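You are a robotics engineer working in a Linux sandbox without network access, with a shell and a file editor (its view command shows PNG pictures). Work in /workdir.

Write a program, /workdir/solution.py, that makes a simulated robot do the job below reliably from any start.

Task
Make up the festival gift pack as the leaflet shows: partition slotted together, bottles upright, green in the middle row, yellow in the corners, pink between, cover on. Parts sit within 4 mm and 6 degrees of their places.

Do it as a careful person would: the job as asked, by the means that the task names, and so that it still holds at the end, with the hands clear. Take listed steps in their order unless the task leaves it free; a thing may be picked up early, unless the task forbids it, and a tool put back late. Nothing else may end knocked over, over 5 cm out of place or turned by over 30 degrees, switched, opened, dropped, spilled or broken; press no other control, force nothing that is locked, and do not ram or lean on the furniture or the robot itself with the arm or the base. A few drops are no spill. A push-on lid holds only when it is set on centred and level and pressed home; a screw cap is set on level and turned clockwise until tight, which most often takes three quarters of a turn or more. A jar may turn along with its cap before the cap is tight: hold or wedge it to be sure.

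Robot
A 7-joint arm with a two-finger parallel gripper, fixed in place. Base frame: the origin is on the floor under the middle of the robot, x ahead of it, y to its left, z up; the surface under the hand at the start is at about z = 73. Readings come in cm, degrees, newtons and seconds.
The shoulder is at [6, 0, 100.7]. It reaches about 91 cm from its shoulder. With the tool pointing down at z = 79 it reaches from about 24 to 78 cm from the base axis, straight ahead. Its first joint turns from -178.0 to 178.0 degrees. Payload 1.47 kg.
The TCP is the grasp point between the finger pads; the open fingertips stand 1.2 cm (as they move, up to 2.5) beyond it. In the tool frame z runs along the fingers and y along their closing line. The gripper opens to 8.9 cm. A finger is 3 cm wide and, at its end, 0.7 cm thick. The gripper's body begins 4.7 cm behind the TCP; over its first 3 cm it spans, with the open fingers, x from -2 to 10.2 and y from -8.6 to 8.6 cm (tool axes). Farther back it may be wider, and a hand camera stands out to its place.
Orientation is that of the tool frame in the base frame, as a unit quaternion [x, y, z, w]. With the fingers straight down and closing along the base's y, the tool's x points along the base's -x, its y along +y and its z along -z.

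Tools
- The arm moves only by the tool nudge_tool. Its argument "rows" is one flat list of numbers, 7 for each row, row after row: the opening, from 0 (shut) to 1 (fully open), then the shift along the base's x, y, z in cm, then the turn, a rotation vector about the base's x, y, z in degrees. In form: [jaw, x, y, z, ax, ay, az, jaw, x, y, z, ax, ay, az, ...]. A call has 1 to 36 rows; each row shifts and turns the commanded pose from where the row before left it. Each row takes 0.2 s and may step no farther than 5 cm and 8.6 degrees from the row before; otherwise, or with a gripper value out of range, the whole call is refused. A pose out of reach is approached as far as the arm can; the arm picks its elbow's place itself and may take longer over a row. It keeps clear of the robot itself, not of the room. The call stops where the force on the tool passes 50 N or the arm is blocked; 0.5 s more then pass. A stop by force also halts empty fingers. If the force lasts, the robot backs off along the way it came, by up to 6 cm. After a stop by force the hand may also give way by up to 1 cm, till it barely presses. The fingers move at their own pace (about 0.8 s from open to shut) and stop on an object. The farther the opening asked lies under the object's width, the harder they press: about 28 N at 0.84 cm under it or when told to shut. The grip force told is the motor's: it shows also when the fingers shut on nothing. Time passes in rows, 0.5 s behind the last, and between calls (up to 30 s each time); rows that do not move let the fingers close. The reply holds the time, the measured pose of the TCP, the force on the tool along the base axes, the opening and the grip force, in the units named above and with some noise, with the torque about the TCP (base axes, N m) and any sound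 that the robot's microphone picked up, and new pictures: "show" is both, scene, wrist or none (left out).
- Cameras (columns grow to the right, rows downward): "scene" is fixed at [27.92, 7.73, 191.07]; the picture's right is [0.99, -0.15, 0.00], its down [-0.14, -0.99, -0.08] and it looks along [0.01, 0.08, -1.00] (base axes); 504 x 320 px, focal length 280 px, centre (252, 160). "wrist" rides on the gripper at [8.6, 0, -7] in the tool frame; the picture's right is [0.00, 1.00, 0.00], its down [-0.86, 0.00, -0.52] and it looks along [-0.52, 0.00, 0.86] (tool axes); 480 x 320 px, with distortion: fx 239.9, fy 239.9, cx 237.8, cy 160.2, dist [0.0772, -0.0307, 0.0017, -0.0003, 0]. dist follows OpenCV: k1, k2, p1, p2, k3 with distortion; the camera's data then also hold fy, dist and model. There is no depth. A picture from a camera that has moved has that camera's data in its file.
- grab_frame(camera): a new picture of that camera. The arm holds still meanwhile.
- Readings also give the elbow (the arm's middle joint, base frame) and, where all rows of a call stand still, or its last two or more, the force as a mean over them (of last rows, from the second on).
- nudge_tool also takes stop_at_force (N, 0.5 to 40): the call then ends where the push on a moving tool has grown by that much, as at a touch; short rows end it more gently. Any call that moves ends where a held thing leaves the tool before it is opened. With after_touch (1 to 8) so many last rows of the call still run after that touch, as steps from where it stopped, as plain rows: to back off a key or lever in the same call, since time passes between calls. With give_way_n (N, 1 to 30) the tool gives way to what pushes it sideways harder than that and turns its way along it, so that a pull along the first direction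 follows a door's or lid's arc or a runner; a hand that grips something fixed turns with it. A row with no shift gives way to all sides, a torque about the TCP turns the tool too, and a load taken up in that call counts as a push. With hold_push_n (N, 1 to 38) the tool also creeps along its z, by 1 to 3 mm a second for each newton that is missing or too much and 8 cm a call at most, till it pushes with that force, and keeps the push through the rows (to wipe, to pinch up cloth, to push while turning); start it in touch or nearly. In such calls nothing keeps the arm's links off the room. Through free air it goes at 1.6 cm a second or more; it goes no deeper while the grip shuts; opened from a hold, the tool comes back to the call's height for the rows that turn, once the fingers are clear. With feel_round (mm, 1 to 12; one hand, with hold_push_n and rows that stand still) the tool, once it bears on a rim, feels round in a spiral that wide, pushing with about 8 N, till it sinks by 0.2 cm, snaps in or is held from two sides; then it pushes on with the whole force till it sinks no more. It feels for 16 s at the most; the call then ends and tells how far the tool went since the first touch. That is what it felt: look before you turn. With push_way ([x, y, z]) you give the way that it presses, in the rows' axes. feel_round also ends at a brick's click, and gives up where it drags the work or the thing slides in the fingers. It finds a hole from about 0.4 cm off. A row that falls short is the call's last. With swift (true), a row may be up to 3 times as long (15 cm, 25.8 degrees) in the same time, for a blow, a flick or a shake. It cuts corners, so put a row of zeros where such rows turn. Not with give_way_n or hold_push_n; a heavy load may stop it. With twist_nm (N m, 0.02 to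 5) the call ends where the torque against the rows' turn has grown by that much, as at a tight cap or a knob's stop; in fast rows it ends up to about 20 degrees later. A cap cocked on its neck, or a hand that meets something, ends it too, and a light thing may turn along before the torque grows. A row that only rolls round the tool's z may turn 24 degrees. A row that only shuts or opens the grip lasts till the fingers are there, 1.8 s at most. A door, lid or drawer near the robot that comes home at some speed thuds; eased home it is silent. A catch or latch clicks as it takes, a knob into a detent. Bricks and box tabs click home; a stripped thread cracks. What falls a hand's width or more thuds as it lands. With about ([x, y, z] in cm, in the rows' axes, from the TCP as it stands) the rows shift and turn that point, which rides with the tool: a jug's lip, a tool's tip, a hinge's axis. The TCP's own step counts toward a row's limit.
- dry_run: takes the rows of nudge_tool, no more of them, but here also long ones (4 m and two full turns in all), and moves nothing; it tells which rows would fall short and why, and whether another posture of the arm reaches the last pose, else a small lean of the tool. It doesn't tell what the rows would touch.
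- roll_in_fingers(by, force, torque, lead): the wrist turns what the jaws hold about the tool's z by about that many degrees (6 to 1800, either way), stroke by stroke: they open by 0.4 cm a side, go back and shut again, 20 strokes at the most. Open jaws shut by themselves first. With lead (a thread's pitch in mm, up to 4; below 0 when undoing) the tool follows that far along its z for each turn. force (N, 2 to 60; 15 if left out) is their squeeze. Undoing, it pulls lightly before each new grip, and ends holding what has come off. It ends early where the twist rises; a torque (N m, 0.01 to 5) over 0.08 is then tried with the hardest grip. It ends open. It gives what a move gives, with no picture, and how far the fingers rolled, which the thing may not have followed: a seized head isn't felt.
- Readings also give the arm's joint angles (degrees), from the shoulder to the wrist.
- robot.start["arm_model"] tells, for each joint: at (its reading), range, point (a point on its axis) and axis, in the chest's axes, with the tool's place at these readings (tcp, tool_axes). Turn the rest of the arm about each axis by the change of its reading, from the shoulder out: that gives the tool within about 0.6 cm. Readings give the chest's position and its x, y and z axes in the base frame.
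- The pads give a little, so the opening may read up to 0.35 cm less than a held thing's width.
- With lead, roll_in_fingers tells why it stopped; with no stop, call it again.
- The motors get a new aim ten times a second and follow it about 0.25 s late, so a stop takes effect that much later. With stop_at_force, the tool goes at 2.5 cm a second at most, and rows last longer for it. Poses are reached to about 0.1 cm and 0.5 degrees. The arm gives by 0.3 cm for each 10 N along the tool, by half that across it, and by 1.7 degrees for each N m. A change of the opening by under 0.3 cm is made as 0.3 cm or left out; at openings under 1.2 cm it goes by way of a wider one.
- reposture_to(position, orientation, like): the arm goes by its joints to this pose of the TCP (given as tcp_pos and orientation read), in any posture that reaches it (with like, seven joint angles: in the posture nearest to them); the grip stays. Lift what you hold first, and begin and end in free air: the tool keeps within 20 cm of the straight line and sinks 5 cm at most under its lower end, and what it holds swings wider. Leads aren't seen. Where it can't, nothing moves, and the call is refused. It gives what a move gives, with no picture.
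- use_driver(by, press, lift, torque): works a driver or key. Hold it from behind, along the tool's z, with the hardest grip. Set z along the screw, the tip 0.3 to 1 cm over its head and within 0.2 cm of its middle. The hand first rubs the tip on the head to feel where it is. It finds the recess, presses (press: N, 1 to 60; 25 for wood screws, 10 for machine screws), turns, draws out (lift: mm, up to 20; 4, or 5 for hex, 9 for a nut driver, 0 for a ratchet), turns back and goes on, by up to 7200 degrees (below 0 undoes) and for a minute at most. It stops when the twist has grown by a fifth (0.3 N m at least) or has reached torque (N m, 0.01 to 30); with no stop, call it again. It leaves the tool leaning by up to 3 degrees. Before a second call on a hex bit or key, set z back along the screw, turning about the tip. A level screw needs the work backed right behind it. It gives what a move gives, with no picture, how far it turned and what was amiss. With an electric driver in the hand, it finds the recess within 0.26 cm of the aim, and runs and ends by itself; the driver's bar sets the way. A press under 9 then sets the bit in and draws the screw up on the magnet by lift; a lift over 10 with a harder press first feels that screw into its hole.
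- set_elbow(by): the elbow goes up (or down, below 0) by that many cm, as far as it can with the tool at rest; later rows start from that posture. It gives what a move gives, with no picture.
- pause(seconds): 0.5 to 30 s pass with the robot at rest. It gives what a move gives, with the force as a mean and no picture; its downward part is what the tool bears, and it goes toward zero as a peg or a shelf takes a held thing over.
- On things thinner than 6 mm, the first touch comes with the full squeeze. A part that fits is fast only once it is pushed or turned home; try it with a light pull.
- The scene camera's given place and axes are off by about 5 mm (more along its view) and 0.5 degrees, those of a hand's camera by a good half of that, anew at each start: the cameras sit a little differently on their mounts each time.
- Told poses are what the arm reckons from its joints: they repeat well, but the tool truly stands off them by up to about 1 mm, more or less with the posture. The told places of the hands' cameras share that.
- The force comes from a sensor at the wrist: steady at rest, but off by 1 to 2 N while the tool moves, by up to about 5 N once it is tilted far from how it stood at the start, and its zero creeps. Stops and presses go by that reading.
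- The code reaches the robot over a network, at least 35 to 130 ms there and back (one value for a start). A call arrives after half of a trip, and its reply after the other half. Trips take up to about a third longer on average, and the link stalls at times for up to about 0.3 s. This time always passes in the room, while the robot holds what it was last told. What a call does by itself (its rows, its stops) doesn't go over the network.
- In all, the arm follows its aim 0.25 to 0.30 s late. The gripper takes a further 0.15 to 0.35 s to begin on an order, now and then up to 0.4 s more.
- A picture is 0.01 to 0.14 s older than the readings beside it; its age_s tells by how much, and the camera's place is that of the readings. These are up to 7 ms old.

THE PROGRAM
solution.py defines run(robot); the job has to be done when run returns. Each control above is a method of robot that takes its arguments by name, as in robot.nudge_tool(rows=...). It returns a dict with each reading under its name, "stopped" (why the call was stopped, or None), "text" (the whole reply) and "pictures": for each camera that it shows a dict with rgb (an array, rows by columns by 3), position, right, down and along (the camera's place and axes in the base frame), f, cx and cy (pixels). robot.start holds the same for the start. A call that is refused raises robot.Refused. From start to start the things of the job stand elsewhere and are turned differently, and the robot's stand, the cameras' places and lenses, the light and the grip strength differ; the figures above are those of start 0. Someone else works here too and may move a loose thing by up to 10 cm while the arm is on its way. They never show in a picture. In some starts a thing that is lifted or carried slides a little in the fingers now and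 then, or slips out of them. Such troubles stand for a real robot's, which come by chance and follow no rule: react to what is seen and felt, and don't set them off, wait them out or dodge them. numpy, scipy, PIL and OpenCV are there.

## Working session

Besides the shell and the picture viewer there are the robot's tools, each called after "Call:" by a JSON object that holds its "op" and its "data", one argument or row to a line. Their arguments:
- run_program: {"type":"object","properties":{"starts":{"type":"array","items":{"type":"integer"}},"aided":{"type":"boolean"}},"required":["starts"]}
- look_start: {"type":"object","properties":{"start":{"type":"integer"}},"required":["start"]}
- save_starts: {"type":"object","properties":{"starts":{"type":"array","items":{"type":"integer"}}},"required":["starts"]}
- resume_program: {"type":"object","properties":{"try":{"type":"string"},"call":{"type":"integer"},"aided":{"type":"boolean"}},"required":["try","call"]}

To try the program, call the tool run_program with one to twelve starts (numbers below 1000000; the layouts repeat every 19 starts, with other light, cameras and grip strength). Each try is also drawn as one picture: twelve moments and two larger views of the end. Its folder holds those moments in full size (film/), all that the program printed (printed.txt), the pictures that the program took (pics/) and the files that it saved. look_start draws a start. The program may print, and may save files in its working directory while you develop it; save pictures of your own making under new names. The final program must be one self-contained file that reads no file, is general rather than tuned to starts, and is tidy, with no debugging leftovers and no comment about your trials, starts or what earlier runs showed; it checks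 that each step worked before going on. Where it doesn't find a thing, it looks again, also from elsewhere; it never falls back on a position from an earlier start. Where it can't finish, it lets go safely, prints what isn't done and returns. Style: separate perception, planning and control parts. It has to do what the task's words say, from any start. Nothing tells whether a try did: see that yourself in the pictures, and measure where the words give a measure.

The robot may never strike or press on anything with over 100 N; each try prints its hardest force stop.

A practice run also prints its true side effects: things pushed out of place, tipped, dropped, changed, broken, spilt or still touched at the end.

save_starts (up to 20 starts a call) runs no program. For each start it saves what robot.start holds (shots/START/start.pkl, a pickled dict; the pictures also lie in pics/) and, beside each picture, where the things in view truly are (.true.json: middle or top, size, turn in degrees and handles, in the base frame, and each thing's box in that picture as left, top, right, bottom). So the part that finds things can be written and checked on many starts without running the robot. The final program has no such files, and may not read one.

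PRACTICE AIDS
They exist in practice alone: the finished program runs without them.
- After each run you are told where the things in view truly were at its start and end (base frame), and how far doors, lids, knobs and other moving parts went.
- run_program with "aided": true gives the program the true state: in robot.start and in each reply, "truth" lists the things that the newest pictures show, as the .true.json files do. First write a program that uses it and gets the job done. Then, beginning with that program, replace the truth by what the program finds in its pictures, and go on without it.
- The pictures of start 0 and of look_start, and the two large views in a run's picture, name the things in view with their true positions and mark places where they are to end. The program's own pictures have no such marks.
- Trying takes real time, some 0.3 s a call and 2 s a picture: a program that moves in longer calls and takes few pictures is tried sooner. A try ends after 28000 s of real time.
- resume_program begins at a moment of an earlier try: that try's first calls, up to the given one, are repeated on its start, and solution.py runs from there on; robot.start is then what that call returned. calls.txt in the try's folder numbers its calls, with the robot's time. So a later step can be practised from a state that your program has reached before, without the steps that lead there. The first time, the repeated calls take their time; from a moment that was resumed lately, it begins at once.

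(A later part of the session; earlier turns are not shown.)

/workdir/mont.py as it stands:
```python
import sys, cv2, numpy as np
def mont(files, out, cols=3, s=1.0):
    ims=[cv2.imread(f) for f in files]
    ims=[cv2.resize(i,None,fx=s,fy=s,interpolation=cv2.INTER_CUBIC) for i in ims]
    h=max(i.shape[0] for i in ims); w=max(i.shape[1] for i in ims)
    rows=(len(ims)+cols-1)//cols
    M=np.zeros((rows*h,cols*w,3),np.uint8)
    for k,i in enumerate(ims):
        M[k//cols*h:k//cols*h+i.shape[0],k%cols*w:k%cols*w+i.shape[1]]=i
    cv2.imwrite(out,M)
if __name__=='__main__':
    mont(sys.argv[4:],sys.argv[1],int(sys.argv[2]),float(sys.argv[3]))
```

View /workdir/v/a.png

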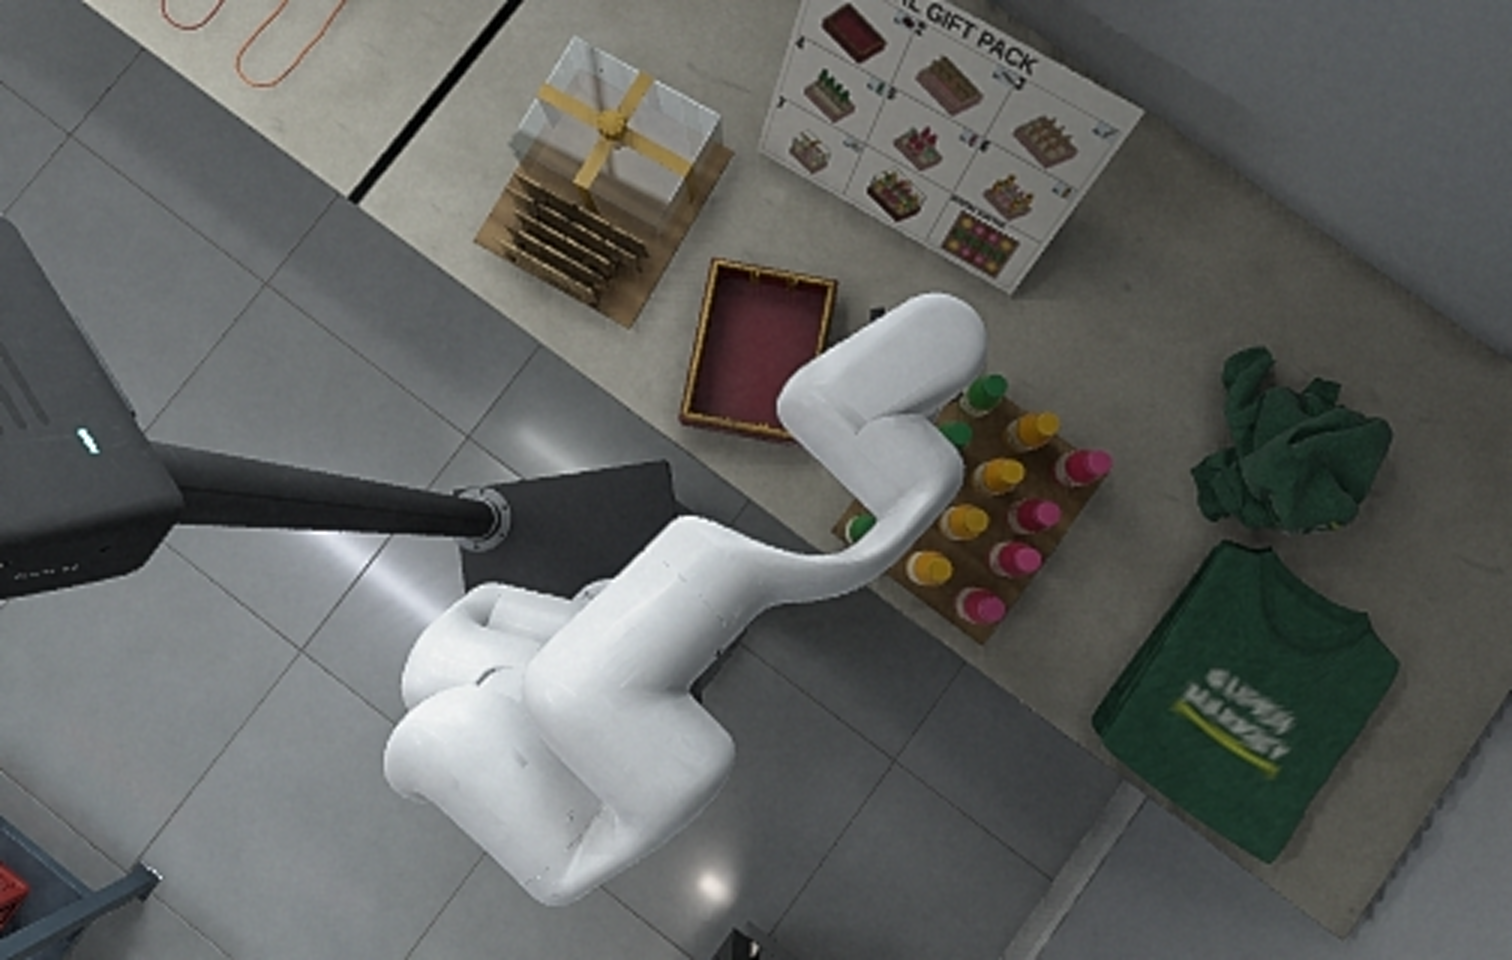

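View /workdir/v/b.png

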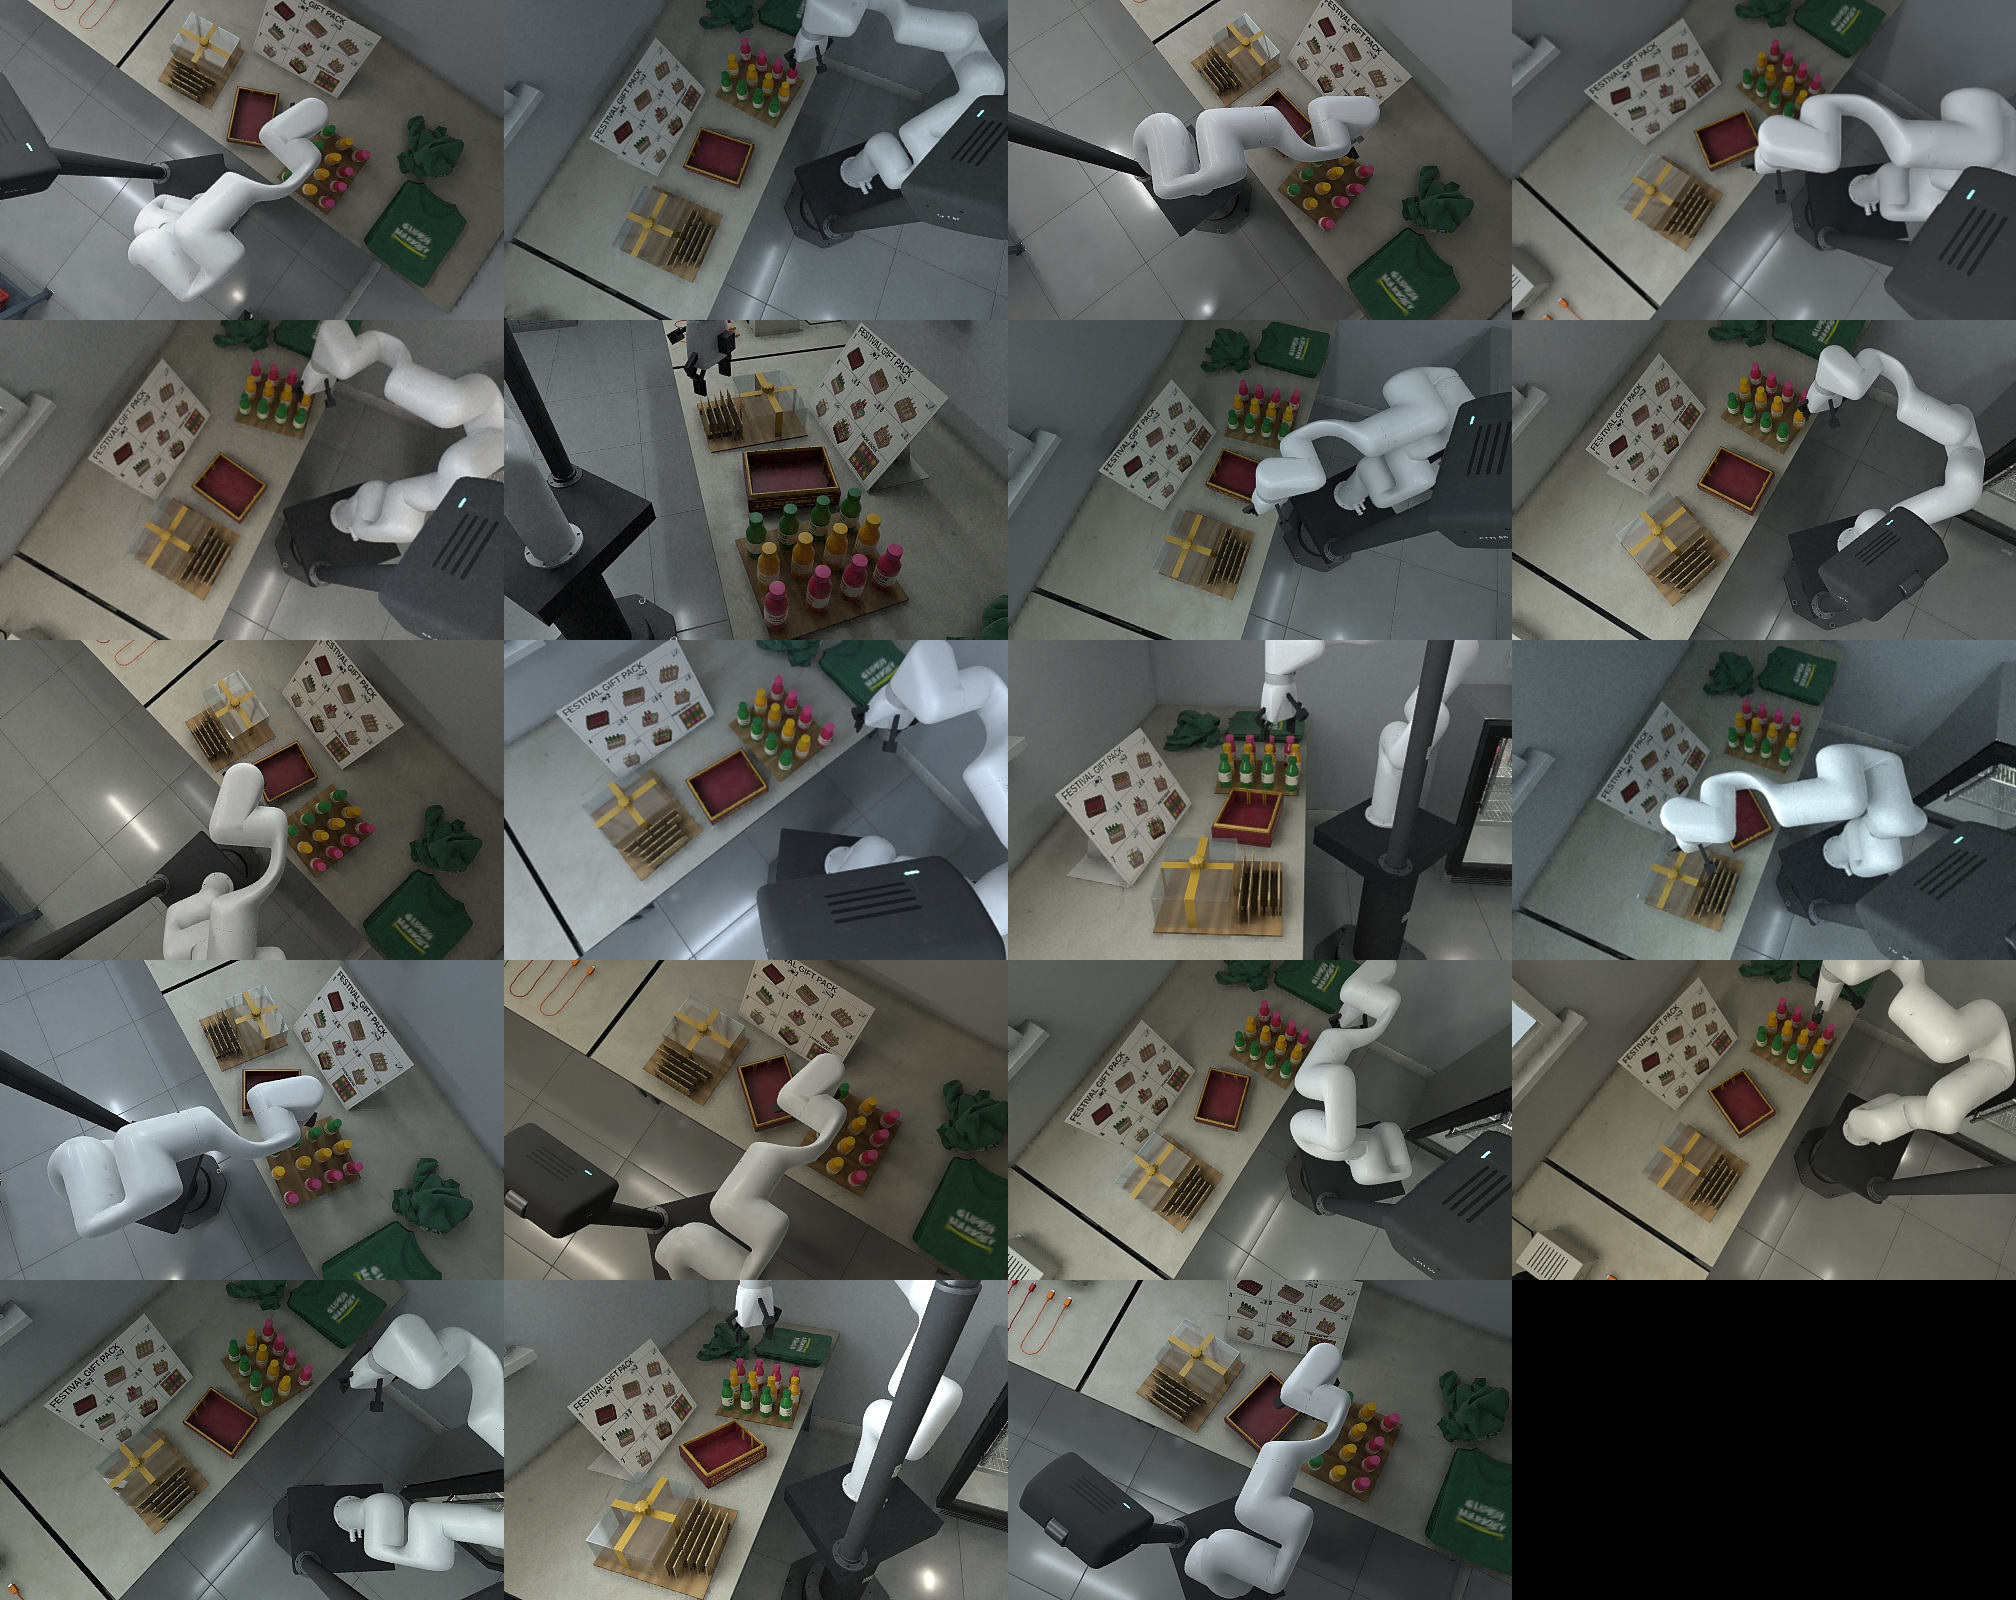

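View /workdir/v/c.png

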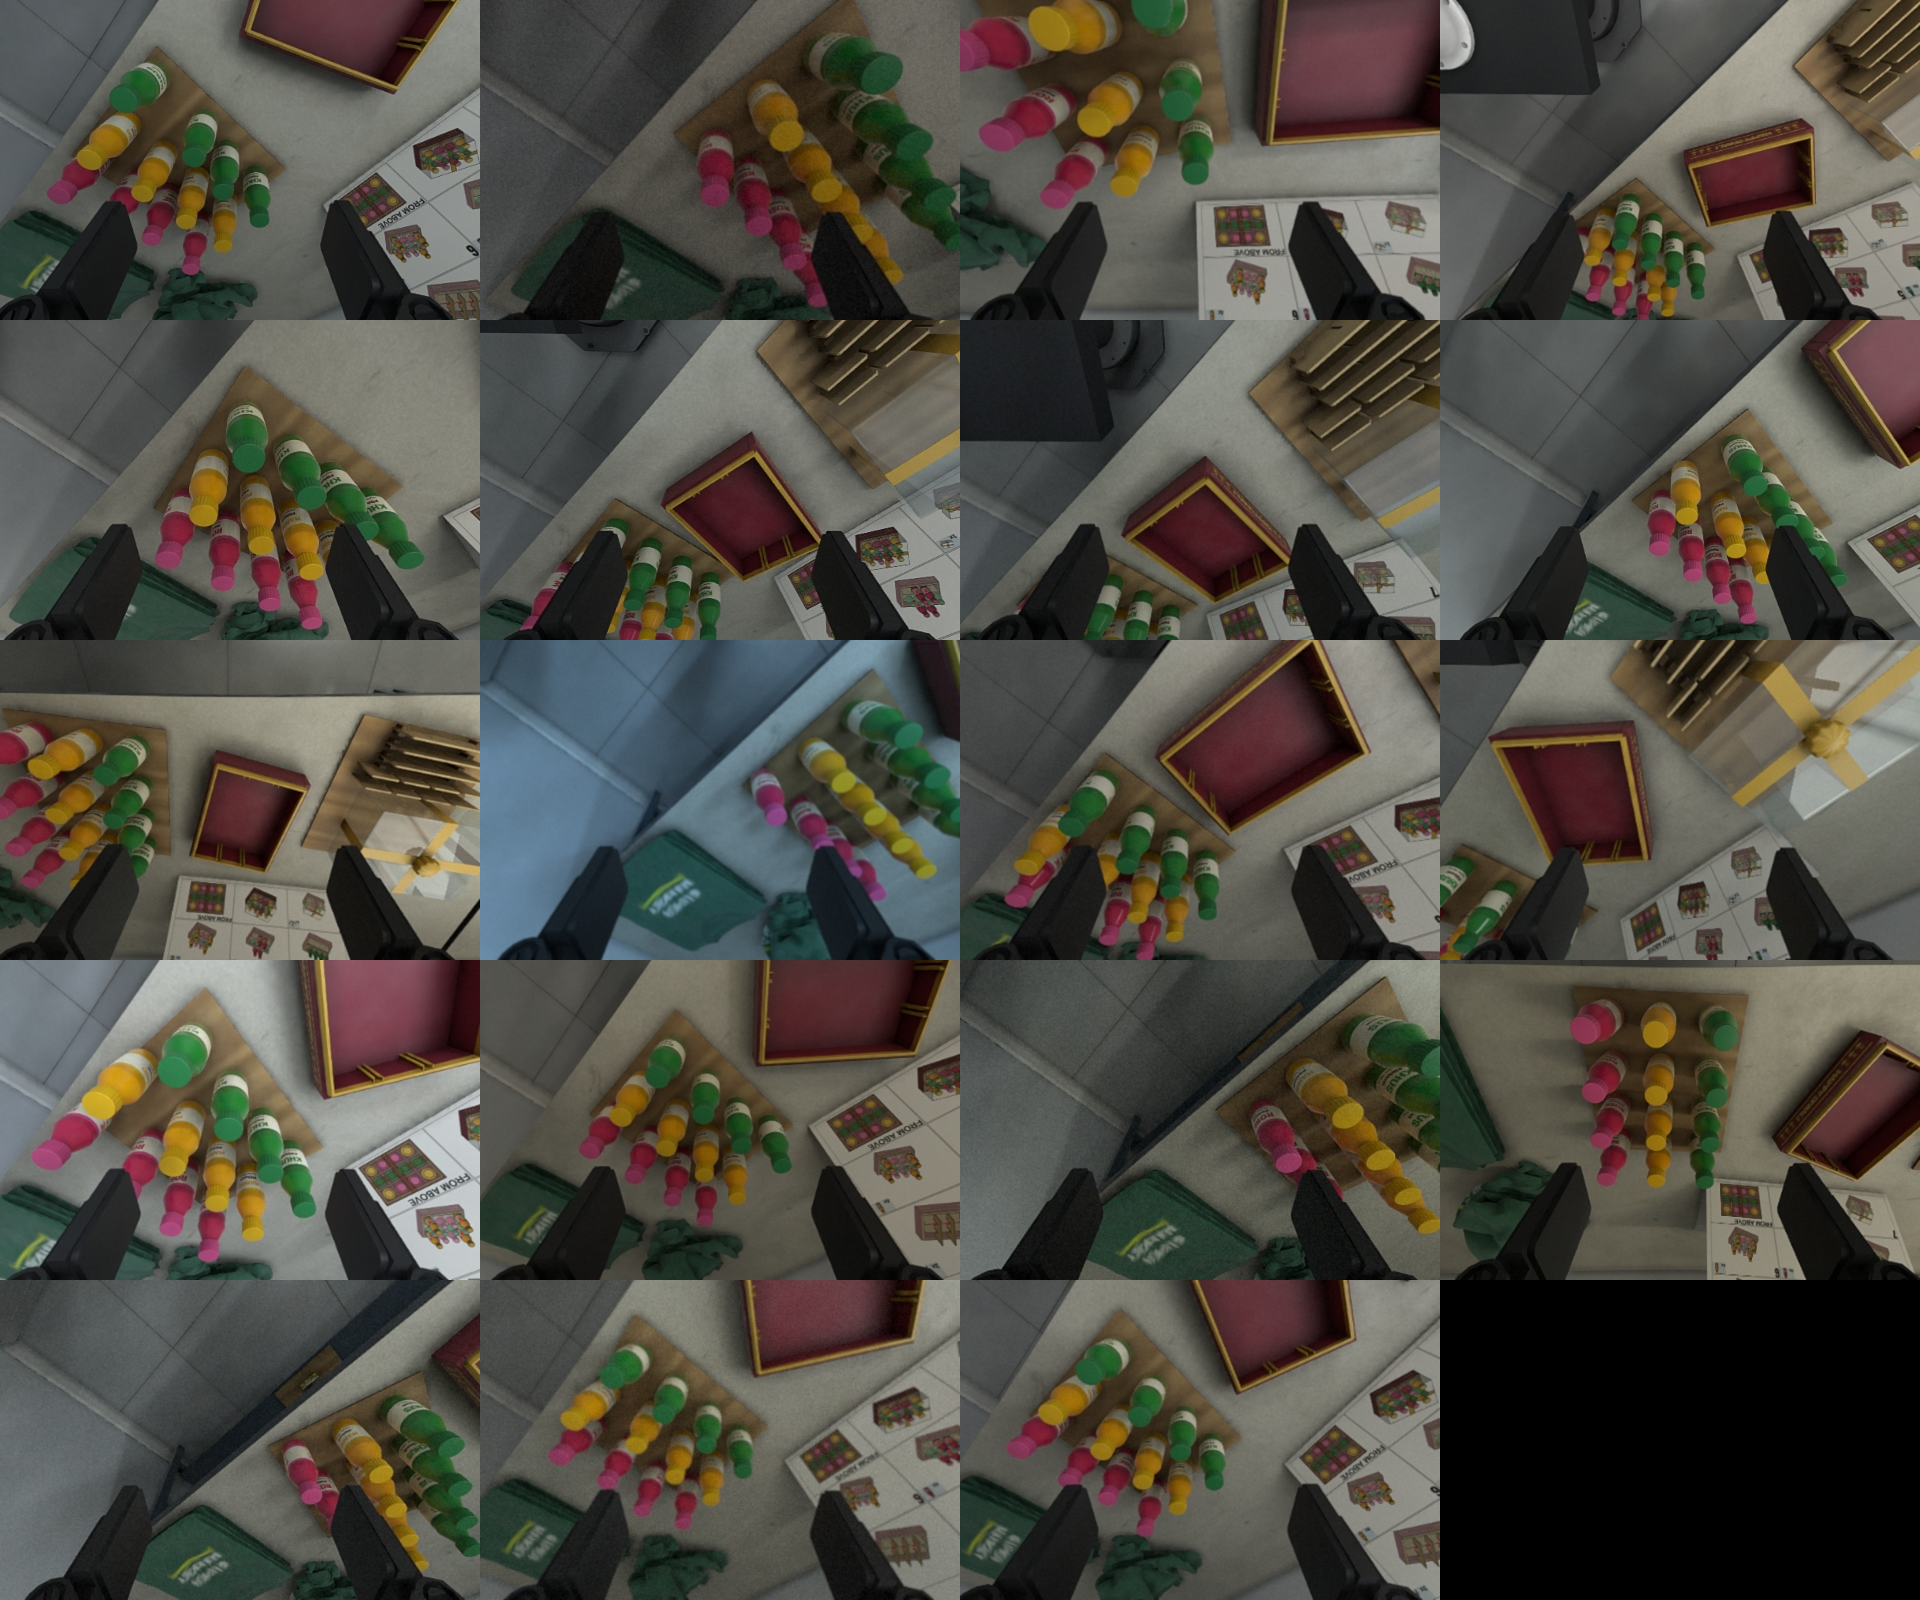

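```bash
cd /workdir; cat > xlib.py <<'E'
import numpy as np, pickle, math
from scipy.spatial.transform import Rotation as Rot
def down(yaw):
    """tool pointing down; yaw = direction the wrist camera looks toward (deg)"""
    return Rot.from_euler('z',yaw,degrees=True)*Rot.from_quat([0,1,0,0])
CAM=np.array([8.6,0,-7.0]); CAMR=np.array([[0,1,0],[-0.8562,0,-0.5166],[-0.5166,0,0.8562]]).T
class A:
    def __init__(s,robot):
        s.r=robot; s.last=robot.start; s.p=np.array(s.last['tcp_pos'],float); s.R=Rot.from_quat(s.last['orientation']); s.jaw=min(1,s.last['finger_gap']/8.88); s.shots=[]
    def sync(s):
        s.p=np.array(s.last['tcp_pos'],float); s.R=Rot.from_quat(s.last['orientation'])
    def move(s,p,R=None,jaw=None,step=4.5,rest=0,**kw):
        R=s.R if R is None else R
        if jaw is not None: s.jaw=jaw
        d=np.array(p,float)-s.p; rv=(R*s.R.inv()).as_rotvec(degrees=True)
        n=max(1,math.ceil(np.linalg.norm(d)/step),math.ceil(np.linalg.norm(rv)/8.4))
        rows=[[s.jaw,*(d/n),*(rv/n)]]*n+[[s.jaw,0,0,0,0,0,0]]*rest
        while rows:
            s.last=s.r.nudge_tool(rows=[float(x) for r in rows[:36] for x in r],**kw); rows=rows[36:]
            if s.last['stopped']: break
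        s.p=np.array(p,float); s.R=R
        e=np.array(s.last['tcp_pos'])-s.p
        print('move',np.round(p,2),'err',np.round(e,2),'rot',round(np.degrees((Rot.from_quat(s.last['orientation'])*R.inv()).magnitude()),2),'F',s.last['wrist_force'],'T',s.last['torque'],'gap',s.last['finger_gap'],s.last['gripper_force'],'t',s.last['time_s'],'q',s.last['joint angles'],s.last['stopped'])
        if s.last['stopped'] or np.linalg.norm(e)>1: print(s.last['text']); s.sync()
        return s.last
    def shot(s,name='',cam='wrist'):
        r=s.r.grab_frame(camera=cam); s.shots.append((name,r)); pickle.dump(s.shots,open('shots.pkl','wb')); return r
    def look(s,target,dist,yaw,elev,name=''):
        """camera looks at target from dist, heading yaw, elev deg below level"""
        R=Rot.from_euler('z',yaw,degrees=True)*Rot.from_euler('y',elev-58.9,degrees=True)*down(0)
        al=R.apply(CAMR[:,2]); c=np.array(target)-dist*al
        p=c-R.apply(CAM)
        s.move(p,R,rest=1); return s.shot(name)
E
cat > e1.py <<'E'
def run(robot):
    a=A(robot)
    print(robot.start['truth'] if 'truth' in robot.start else None)
    print([k for k in robot.start])
    a.move([42,22,110])
    # leaflet
    a.look([53,61,84],42,55,50,'leaf')
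    a.look([44,66,88],28,55,45,'leaf')
    a.look([62,55,88],28,55,45,'leaf')
    a.look([58,50,79],30,55,60,'leaf')
    a.look([42,61,79],30,55,60,'leaf')
    a.look([31.3,34.1,76],32,71,59,'box')
    a.look([31.3,34.1,76],28,71,90,'box')
    a.look([34.7,44,76],20,71,59,'box')
    a.look([34.7,44,78],17,71,85,'box')
    a.look([31.3,34.1,76],32,-19,59,'box')
    a.look([31.3,34.1,76],40,52,59,'box')
    a.look([6.9,53.2,78],28,52,59,'strips')
    a.look([6.9,53.2,78],26,52,90,'strips')
    a.look([6.9,53.2,78],26,52,35,'strips')
    a.look([6.9,53.2,78],30,90,59,'strips')
    a.look([6.9,53.2,78],28,142,59,'strips')
    a.look([6.9,53.2,78],28,142,35,'strips')
    a.look([16.3,65.4,82],30,100,59,'cover')
    a.look([16.3,65.4,82],30,52,59,'cover')
    a.look([16.3,65.4,84],22,52,35,'cover')
E
cat xlib.py e1.py > solution.py
```

```text
(no output)
```

Call:
{"op": "run_program", "data": {
  "starts": [0],
  "aided": true
}}

```text
start 0: the program ran to its end; ended at 42 s after 41 calls; force stops 0; side effects: none; picture: runs/003_start0/film.png
truly, at the start (base frame, cm): gift pack base middle [31.3, 34.1, 76.0], turned 71.0 degrees; gift pack cover middle [16.3, 65.4, 79.5], turned -38.0 degrees; long partition strip middle [8.3, 55.0, 76.8], turned -38.0 degrees; long partition strip middle [9.7, 56.8, 76.8], turned -38.0 degrees; short partition strip middle [4.1, 49.6, 76.8], turned -38.0 degrees; short partition strip middle [5.5, 51.4, 76.8], turned -38.0 degrees; short partition strip middle [6.9, 53.2, 76.8], turned -38.0 degrees; mango sherbet bottle middle [49.2, 1.7, 80.0], turned 72.0 degrees; rose sherbet bottle middle [54.8, -4.0, 80.0], turned 63.0 degrees; rose sherbet bottle middle [60.3, 1.3, 80.0], turned 45.0 degrees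; mango sherbet bottle middle [54.6, 7.0, 80.0], turned 54.0 degrees; khus sherbet bottle middle [41.6, 7.7, 80.0], turned -62.0 degrees; khus sherbet bottle middle [48.9, 14.6, 80.0], turned 51.0 degrees; khus sherbet bottle middle [54.5, 18.0, 80.0], turned 45.0 degrees; khus sherbet bottle middle [59.9, 23.4, 80.0], turned 27.0 degrees; mango sherbet bottle middle [60.1, 12.3, 80.0], turned 36.0 degrees
truly, at the end (base frame, cm): gift pack base middle [31.3, 34.1, 76.0], turned 71.0 degrees; gift pack cover middle [16.3, 65.4, 79.5], turned -38.0 degrees; long partition strip middle [8.3, 55.0, 76.8], turned -38.0 degrees; long partition strip middle [9.7, 56.8, 76.8], turned -38.0 degrees; short partition strip middle [4.1, 49.6, 76.8], turned -38.0 degrees; short partition strip middle [5.5, 51.4, 76.8], turned -38.0 degrees; short partition strip middle [6.9, 53.2, 76.8], turned -38.0 degrees; mango sherbet bottle middle [49.2, 1.7, 80.0], turned 72.0 degrees; rose sherbet bottle middle [54.8, -4.0, 80.0], turned 63.0 degrees; rose sherbet bottle middle [60.3, 1.3, 80.0], turned 45.0 degrees; mango sherbet bottle middle [54.6, 7.0, 80.0], turned 54.0 degrees; khus sherbet bottle middle [41.6, 7.7, 80.0], turned -62.0 degrees; khus sherbet bottle middle [48.9, 14.6, 80.0], turned 51.0 degrees; khus sherbet bottle middle [54.5, 18.0, 80.0], turned 45.0 degrees; khus sherbet bottle middle [59.9, 23.4, 80.0], turned 27.0 degrees; mango sherbet bottle middle [60.1, 12.3, 80.0], turned 36.0 degrees
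4: joint 1, 7 at its end (1 is at the shoulder); short by 0.3 cm and 2.0 degrees)
joints allow a turn about the tool's z of: [360.0, 0.0]
chest position: [0.01, -0.03, 100.69]
chest axes: [[1.0, 0.0, 0.0], [0.0, 1.0, 0.0], [0.0, 0.0, 1.0]]
move [ 17.49  58.64 100.7 ] err [ -5.05 -12.51  -6.98] rot 22.54 F [0.1, 0.2, -0.5] T [-0.01, 0.02, 0.01] gap 8.88 0.0 t 39.5 q [175.4, -67.4, -74.9, 124.7, -61.5, 75.5, -175.4] None
time_s: 39.5
tcp_pos: [12.44, 46.13, 93.72]
orientation: [0.852, -0.511, -0.11, -0.039]
wrist_force: [0.1, 0.2, -0.5]
torque: [-0.01, 0.02, 0.01]
finger_gap: 8.88
gripper_force: 0.0
joint angles: [175.4, -67.4, -74.9, 124.7, -61.5, 75.5, -175.4]
elbow: [32.81, 2.91, 113.2]
out of reach, approached as far as the arm can: row 1 (row 1: joint 1, 7 at its end (1 is at the shoulder); short by 3.5 cm and 5.0 degrees)
joints allow a turn about the tool's z of: [360.0, 0.0]
chest position: [0.01, -0.03, 100.69]
chest axes: [[1.0, 0.0, 0.0], [0.0, 1.0, 0.0], [0.0, 0.0, 1.0]]
move [ 12.07  59.99 100.7 ] err [  0.25 -11.35  -5.63] rot 54.61 F [-0.3, 0.5, -0.1] T [-0.07, -0.03, 0.01] gap 8.88 0.0 t 40.6 q [175.4, -40.6, -82.9, 120.7, -40.6, 60.5, -175.2] None
time_s: 40.6
tcp_pos: [12.32, 48.64, 95.07]
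orientation: [0.792, -0.602, -0.091, -0.035]
wrist_force: [-0.3, 0.5, -0.1]
torque: [-0.07, -0.03, 0.01]
finger_gap: 8.88
gripper_force: 0.0
joint angles: [175.4, -40.6, -82.9, 120.7, -40.6, 60.5, -175.2]
elbow: [24.9, 3.69, 123.4]
out of reach, approached as far as the arm can: row 2 (row 2: joint 1, 7 at its end (1 is at the shoulder); short by 0.6 cm and 2.0 degrees)
joints allow a turn about the tool's z of: [360.0, 0.0]
chest position: [0.0, -0.03, 100.69]
chest axes: [[1.0, 0.0, 0.0], [0.0, 1.0, 0.0], [0.0, 0.0, 1.0]]
move [11.79 59.63 93.7 ] err [ 0.47 -9.38  1.21] rot 46.89 F [0.0, 0.7, -0.2] T [-0.09, 0.0, 0.0] gap 8.88 0.0 t 41.8 q [175.5, -25.0, -87.8, 122.1, -28.0, 49.4, -175.4] None
time_s: 41.8
tcp_pos: [12.26, 50.25, 94.91]
orientation: [0.746, -0.657, -0.091, -0.063]
wrist_force: [0.0, 0.7, -0.2]
torque: [-0.09, 0.0, 0.0]
finger_gap: 8.88
gripper_force: 0.0
joint angles: [175.5, -25.0, -87.8, 122.1, -28.0, 49.4, -175.4]
elbow: [18.6, 4.3, 127.3]
out of reach, approached as far as the arm can: row 2 (row 2: joint 1, 7 at its end (1 is at the shoulder); short by 1.5 cm and 7.0 degrees)
joints allow a turn about the tool's z of: [360.0, 0.0]
chest position: [0.01, -0.03, 100.69]
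chest axes: [[1.0, 0.0, 0.0], [0.0, 1.0, 0.0], [0.0, 0.0, 1.0]]
```

```bash
cd /workdir; ls runs/003_start0 runs/003_start0/pics | head -70; grep -E '^move|^\[' runs/003_start0/printed.txt | cut -c1-260; head -c 600 runs/003_start0/calls.txt
```

```text
runs/003_start0:
calls.txt
film
film.png
pics
printed.txt
shots.pkl
solution.py

runs/003_start0/pics:
000_scene.json
000_scene.png
000_wrist.json
000_wrist.png
003_wrist.json
003_wrist.png
006_wrist.json
006_wrist.png
008_wrist.json
008_wrist.png
010_wrist.json
010_wrist.png
013_wrist.json
013_wrist.png
015_wrist.json
015_wrist.png
017_wrist.json
017_wrist.png
020_wrist.json
020_wrist.png
022_wrist.json
022_wrist.png
025_wrist.json
025_wrist.png
027_wrist.json
027_wrist.png
030_wrist.json
030_wrist.png
032_wrist.json
032_wrist.png
034_wrist.json
034_wrist.png
037_wrist.json
037_wrist.png
039_wrist.json
039_wrist.png
041_wrist.json
041_wrist.png
043_wrist.json
043_wrist.png
045_wrist.json
045_wrist.png
048_wrist.json
048_wrist.png
[{'name': 'gift pack base', 'centre': [31.3, 34.1, 76.0], 'size': [23.1, 17.8, 6.0], 'yaw': 71.0, 'tilt': 0, 'foot_top_z': [73.0, 79.0]}, {'name': 'gift pack cover', 'centre': [16.3, 65.4, 79.5], 'size': [22.9, 17.6, 11.5], 'yaw': -38.0, 'tilt': 0, 'foot_top_z
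['stopped', 'text', 'time_s', 'tcp_pos', 'orientation', 'wrist_force', 'torque', 'finger_gap', 'gripper_force', 'joint angles', 'elbow', 'chest position', 'chest axes', 'truth', 'pictures', 'arm_model']
move [ 42  22 110] err [0.   0.01 0.02] rot 0.11 F [-0.1, 0.0, -0.2] T [0.01, 0.0, -0.01] gap 8.88 0.0 t 1.0 q [68.9, -13.0, -32.6, 106.4, -7.0, 84.6, -142.5] None
move [ 43.01  46.73 110.59] err [ 0.   -0.09  0.  ] rot 0.1 F [0.1, 0.8, 0.6] T [-0.13, 0.03, -0.01] gap 8.88 0.0 t 3.6 q [21.0, 21.3, 40.6, 74.0, -14.5, 80.7, -175.2] None
move [ 38.4   58.   103.07] err [-0.04 -0.02 -0.04] rot 0.16 F [-0.3, 0.8, 0.6] T [-0.13, -0.02, -0.03] gap 8.88 0.1 t 5.5 q [34.4, 32.0, 39.1, 73.7, -24.2, 67.7, -161.5] None
move [ 56.4   47.   103.07] err [ 0.07 -0.05  0.  ] rot 0.16 F [-0.3, 1.1, 0.7] T [-0.18, -0.02, -0.04] gap 8.88 0.2 t 7.7 q [10.4, 46.3, 59.2, 61.7, -39.4, 76.2, -175.3] None
move [54.25 44.64 97.81] err [ 0.   -0.04 -0.08] rot 0.08 F [-0.1, -0.2, 0.3] T [0.04, -0.02, -0.01] gap 8.88 0.2 t 9.0 q [17.0, 54.2, 59.7, 52.0, -44.4, 93.2, -175.2] None
move [38.25 55.64 97.81] err [-0.07 -0.05  0.01] rot 0.23 F [-0.2, 0.1, 0.1] T [-0.02, -0.04, 0.0] gap 8.88 0.0 t 11.0 q [29.7, 50.5, 60.1, 59.8, -41.7, 90.3, -156.8] None
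move [28.73 26.63 96.41] err [ 0.   -0.   -0.05] rot 0.11 F [-0.3, 0.0, 0.1] T [0.0, -0.03, -0.01] gap 8.88 0.0 t 13.4 q [-59.5, 48.4, 123.2, 137.1, -39.9, 78.2, -166.2] None
move [32.52 37.64 93.56] err [ 0.04 -0.03 -0.01] rot 0.22 F [-0.3, -1.9, -0.7] T [0.2, -0.03, -0.02] gap 8.88 0.0 t 15.2 q [10.8, 47.9, 71.5, 84.8, -38.1, 110.3, -166.0] None
move [34.14 42.38 86.13] err [-0.   -0.05  0.01] rot 0.34 F [0.0, 0.1, 0.2] T [-0.01, 0.0, -0.01] gap 8.88 0.1 t 16.9 q [-9.7, 47.5, 79.3, 113.0, -51.9, 67.3, -160.2] None
move [35.73 46.99 84.87] err [-0.01 -0.03 -0.1 ] rot 0.37 F [0.0, -1.4, -0.6] T [0.15, 0.02, -0.04] gap 8.88 0.0 t 18.7 q [29.4, 62.0, 59.4, 63.8, -45.8, 104.6, -169.4] None
move [23.83 36.67 96.41] err [ 0.06  0.01 -0.08] rot 0.02 F [0.0, 0.1, 0.1] T [-0.01, 0.0, -0.01] gap 8.88 0.0 t 22.1 q [-48.6, 25.0, 119.5, 128.7, -23.6, 66.1, -77.6] None
move [ 23.9   24.63 103.27] err [ 0.1  -0.09 -0.1 ] rot 0.09 F [-0.1, 0.2, 0.2] T [-0.03, 0.0, 0.0] gap 8.88 0.1 t 24.8 q [-53.7, 60.1, 134.7, 133.7, -38.2, 95.6, -136.8] None
move [ 3.31 48.6  94.98] err [ 0.08 -0.07 -0.11] rot 0.31 F [0.3, 0.1, 0.2] T [-0.01, 0.04, 0.0] gap 8.88 0.0 t 27.5 q [21.2, 16.4, 77.3, 114.4, -17.7, 63.3, -125.5] None
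move [ 9.21 56.15 93.56] err [ 0.07 -0.02 -0.24] rot 0.18 F [-0.4, -1.8, -1.1] T [0.16, 0.01, -0.07] gap 8.88 0.1 t 29.3 q [56.3, 57.9, 54.0, 51.9, -21.1, 108.5, -133.1] None
move [ 0.37 44.85 90.  ] err [ 0.09  0.   -0.17] rot 0.19 F [-0.6, 1.9, 1.1] T [-0.31, -0.04, -0.1] gap 8.88 0.0 t 32.1 q [49.4, -10.3, 52.7, 142.0, -20.0, 30.4, -113.4] None
move [ 6.9  46.33 96.7 ] err [ 0.16  0.04 -0.17] rot 0.23 F [-0.3, 0.2, 0.1] T [-0.02, -0.03, -0.01] gap 8.88 0.1 t 35.8 q [173.8, -7.0, -82.7, 118.0, -7.7, 63.3, -175.2] None
move [11.5  49.61 94.98] err [-4.26 -3.27  1.57] rot 49.73 F [-0.1, 0.1, 0.5] T [-0.01, -0.01, 0.0] gap 8.88 0.1 t 36.8 q [175.6, -9.8, -83.7, 117.9, -10.9, 63.7, -175.3] None
move [16.54 45.67 91.14] err [-4.27  0.15  2.45] rot 25.11 F [-0.3, 0.6, 0.2] T [-0.08, -0.04, 0.0] gap 8.88 0.0 t 38.5 q [175.2, -69.4, -74.2, 125.8, -63.1, 76.4, -175.0] None
move [ 17.49  58.64 100.7 ] err [ -5.05 -12.51  -6.98] rot 22.54 F [0.1, 0.2, -0.5] T [-0.01, 0.02, 0.01] gap 8.88 0.0 t 39.5 q [175.4, -67.4, -74.9, 124.7, -61.5, 75.5, -175.4] None
move [ 12.07  59.99 100.7 ] err [  0.25 -11.35  -5.63] rot 54.61 F [-0.3, 0.5, -0.1] T [-0.07, -0.03, 0.01] gap 8.88 0.0 t 40.6 q [175.4, -40.6, -82.9, 120.7, -40.6, 60.5, -175.2] None
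move [11.79 59.63 93.7 ] err [ 0.47 -9.38  1.21] rot 46.89 F [0.0, 0.7, -0.2] T [-0.09, 0.0, 0.0] gap 8.88 0.0 t 41.8 q [175.5, -25.0, -87.8, 122.1, -28.0, 49.4, -175.4] None
1 1.0 s nudge_tool
2 3.6 s nudge_tool
3 3.7 s grab_frame
4 5.5 s nudge_tool
5 5.6 s grab_frame
6 7.7 s nudge_tool
7 7.8 s grab_frame
8 9.0 s nudge_tool
9 9.1 s grab_frame
10 11.0 s nudge_tool
11 11.1 s grab_frame
12 13.4 s nudge_tool
13 13.5 s grab_frame
14 15.2 s nudge_tool
15 15.2 s grab_frame
16 16.9 s nudge_tool
17 17.0 s grab_frame
18 18.7 s nudge_tool
19 18.8 s grab_frame
20 22.1 s nudge_tool
21 22.2 s grab_frame
22 24.8 s nudge_tool
23 25.1 s grab_frame
24 27.5 s nudge_tool
25 27.6 s grab_frame
26 29.3 s nudge_tool
27 29.4 s grab_frame
28 32.1 s nudge_tool
29 32.2 s grab_frame
30 35.8 s
```

View /workdir/runs/003_start0/film.png

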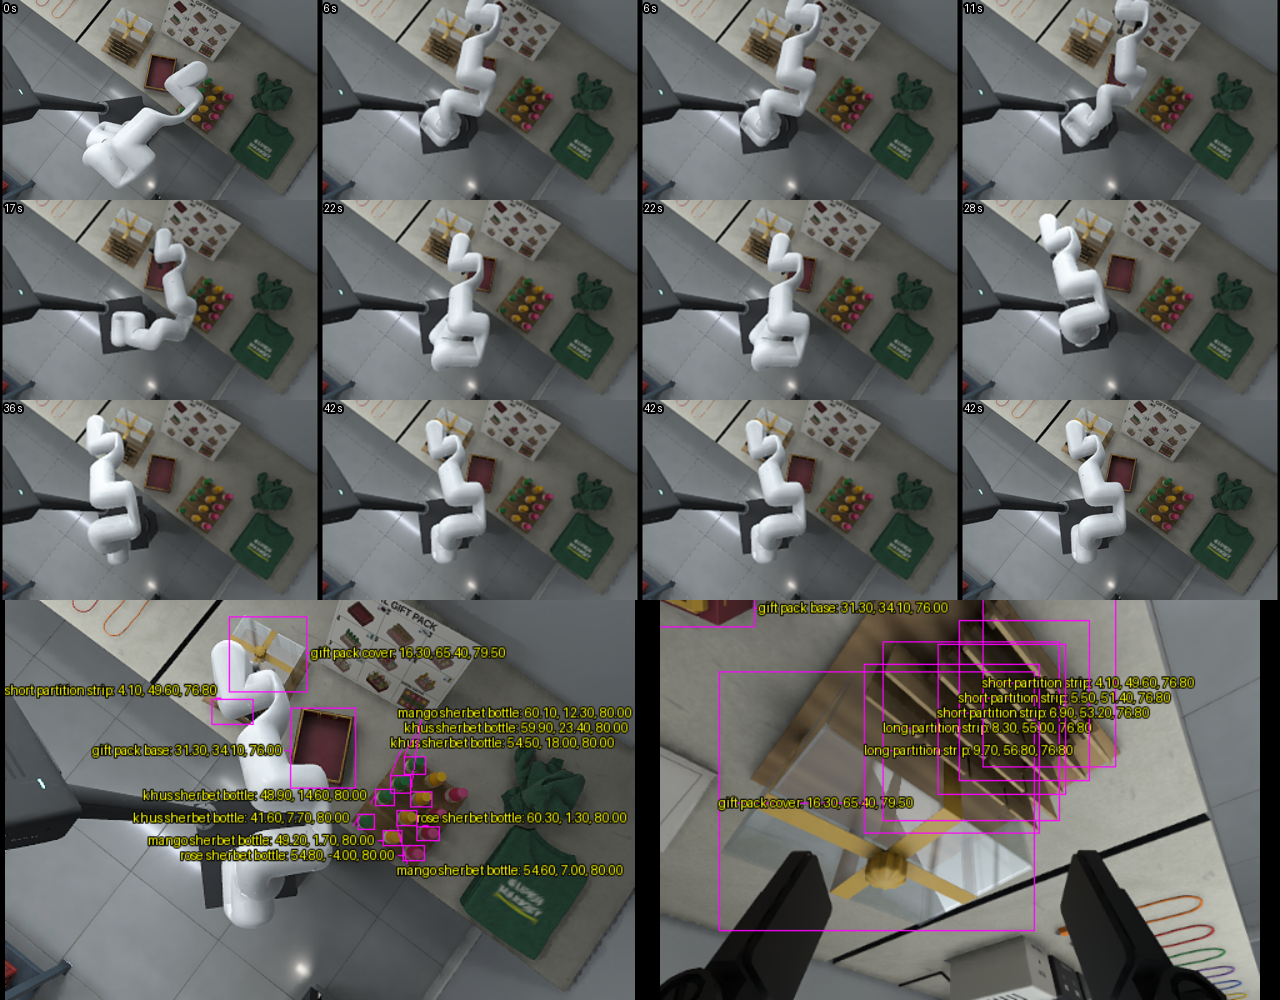

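```bash
cd /workdir; P=runs/003_start0/pics; python3 mont.py v/a.png 2 2 $P/003_wrist.png $P/006_wrist.png $P/008_wrist.png $P/010_wrist.png $P/013_wrist.png; python3 mont.py v/b.png 2 2 $P/015_wrist.png $P/017_wrist.png $P/020_wrist.png $P/022_wrist.png $P/025_wrist.png $P/027_wrist.png;  python3 mont.py v/c.png 2 2 $P/030_wrist.png $P/032_wrist.png $P/034_wrist.png $P/037_wrist.png $P/041_wrist.png $P/048_wrist.png
```

```text
(no output)
```

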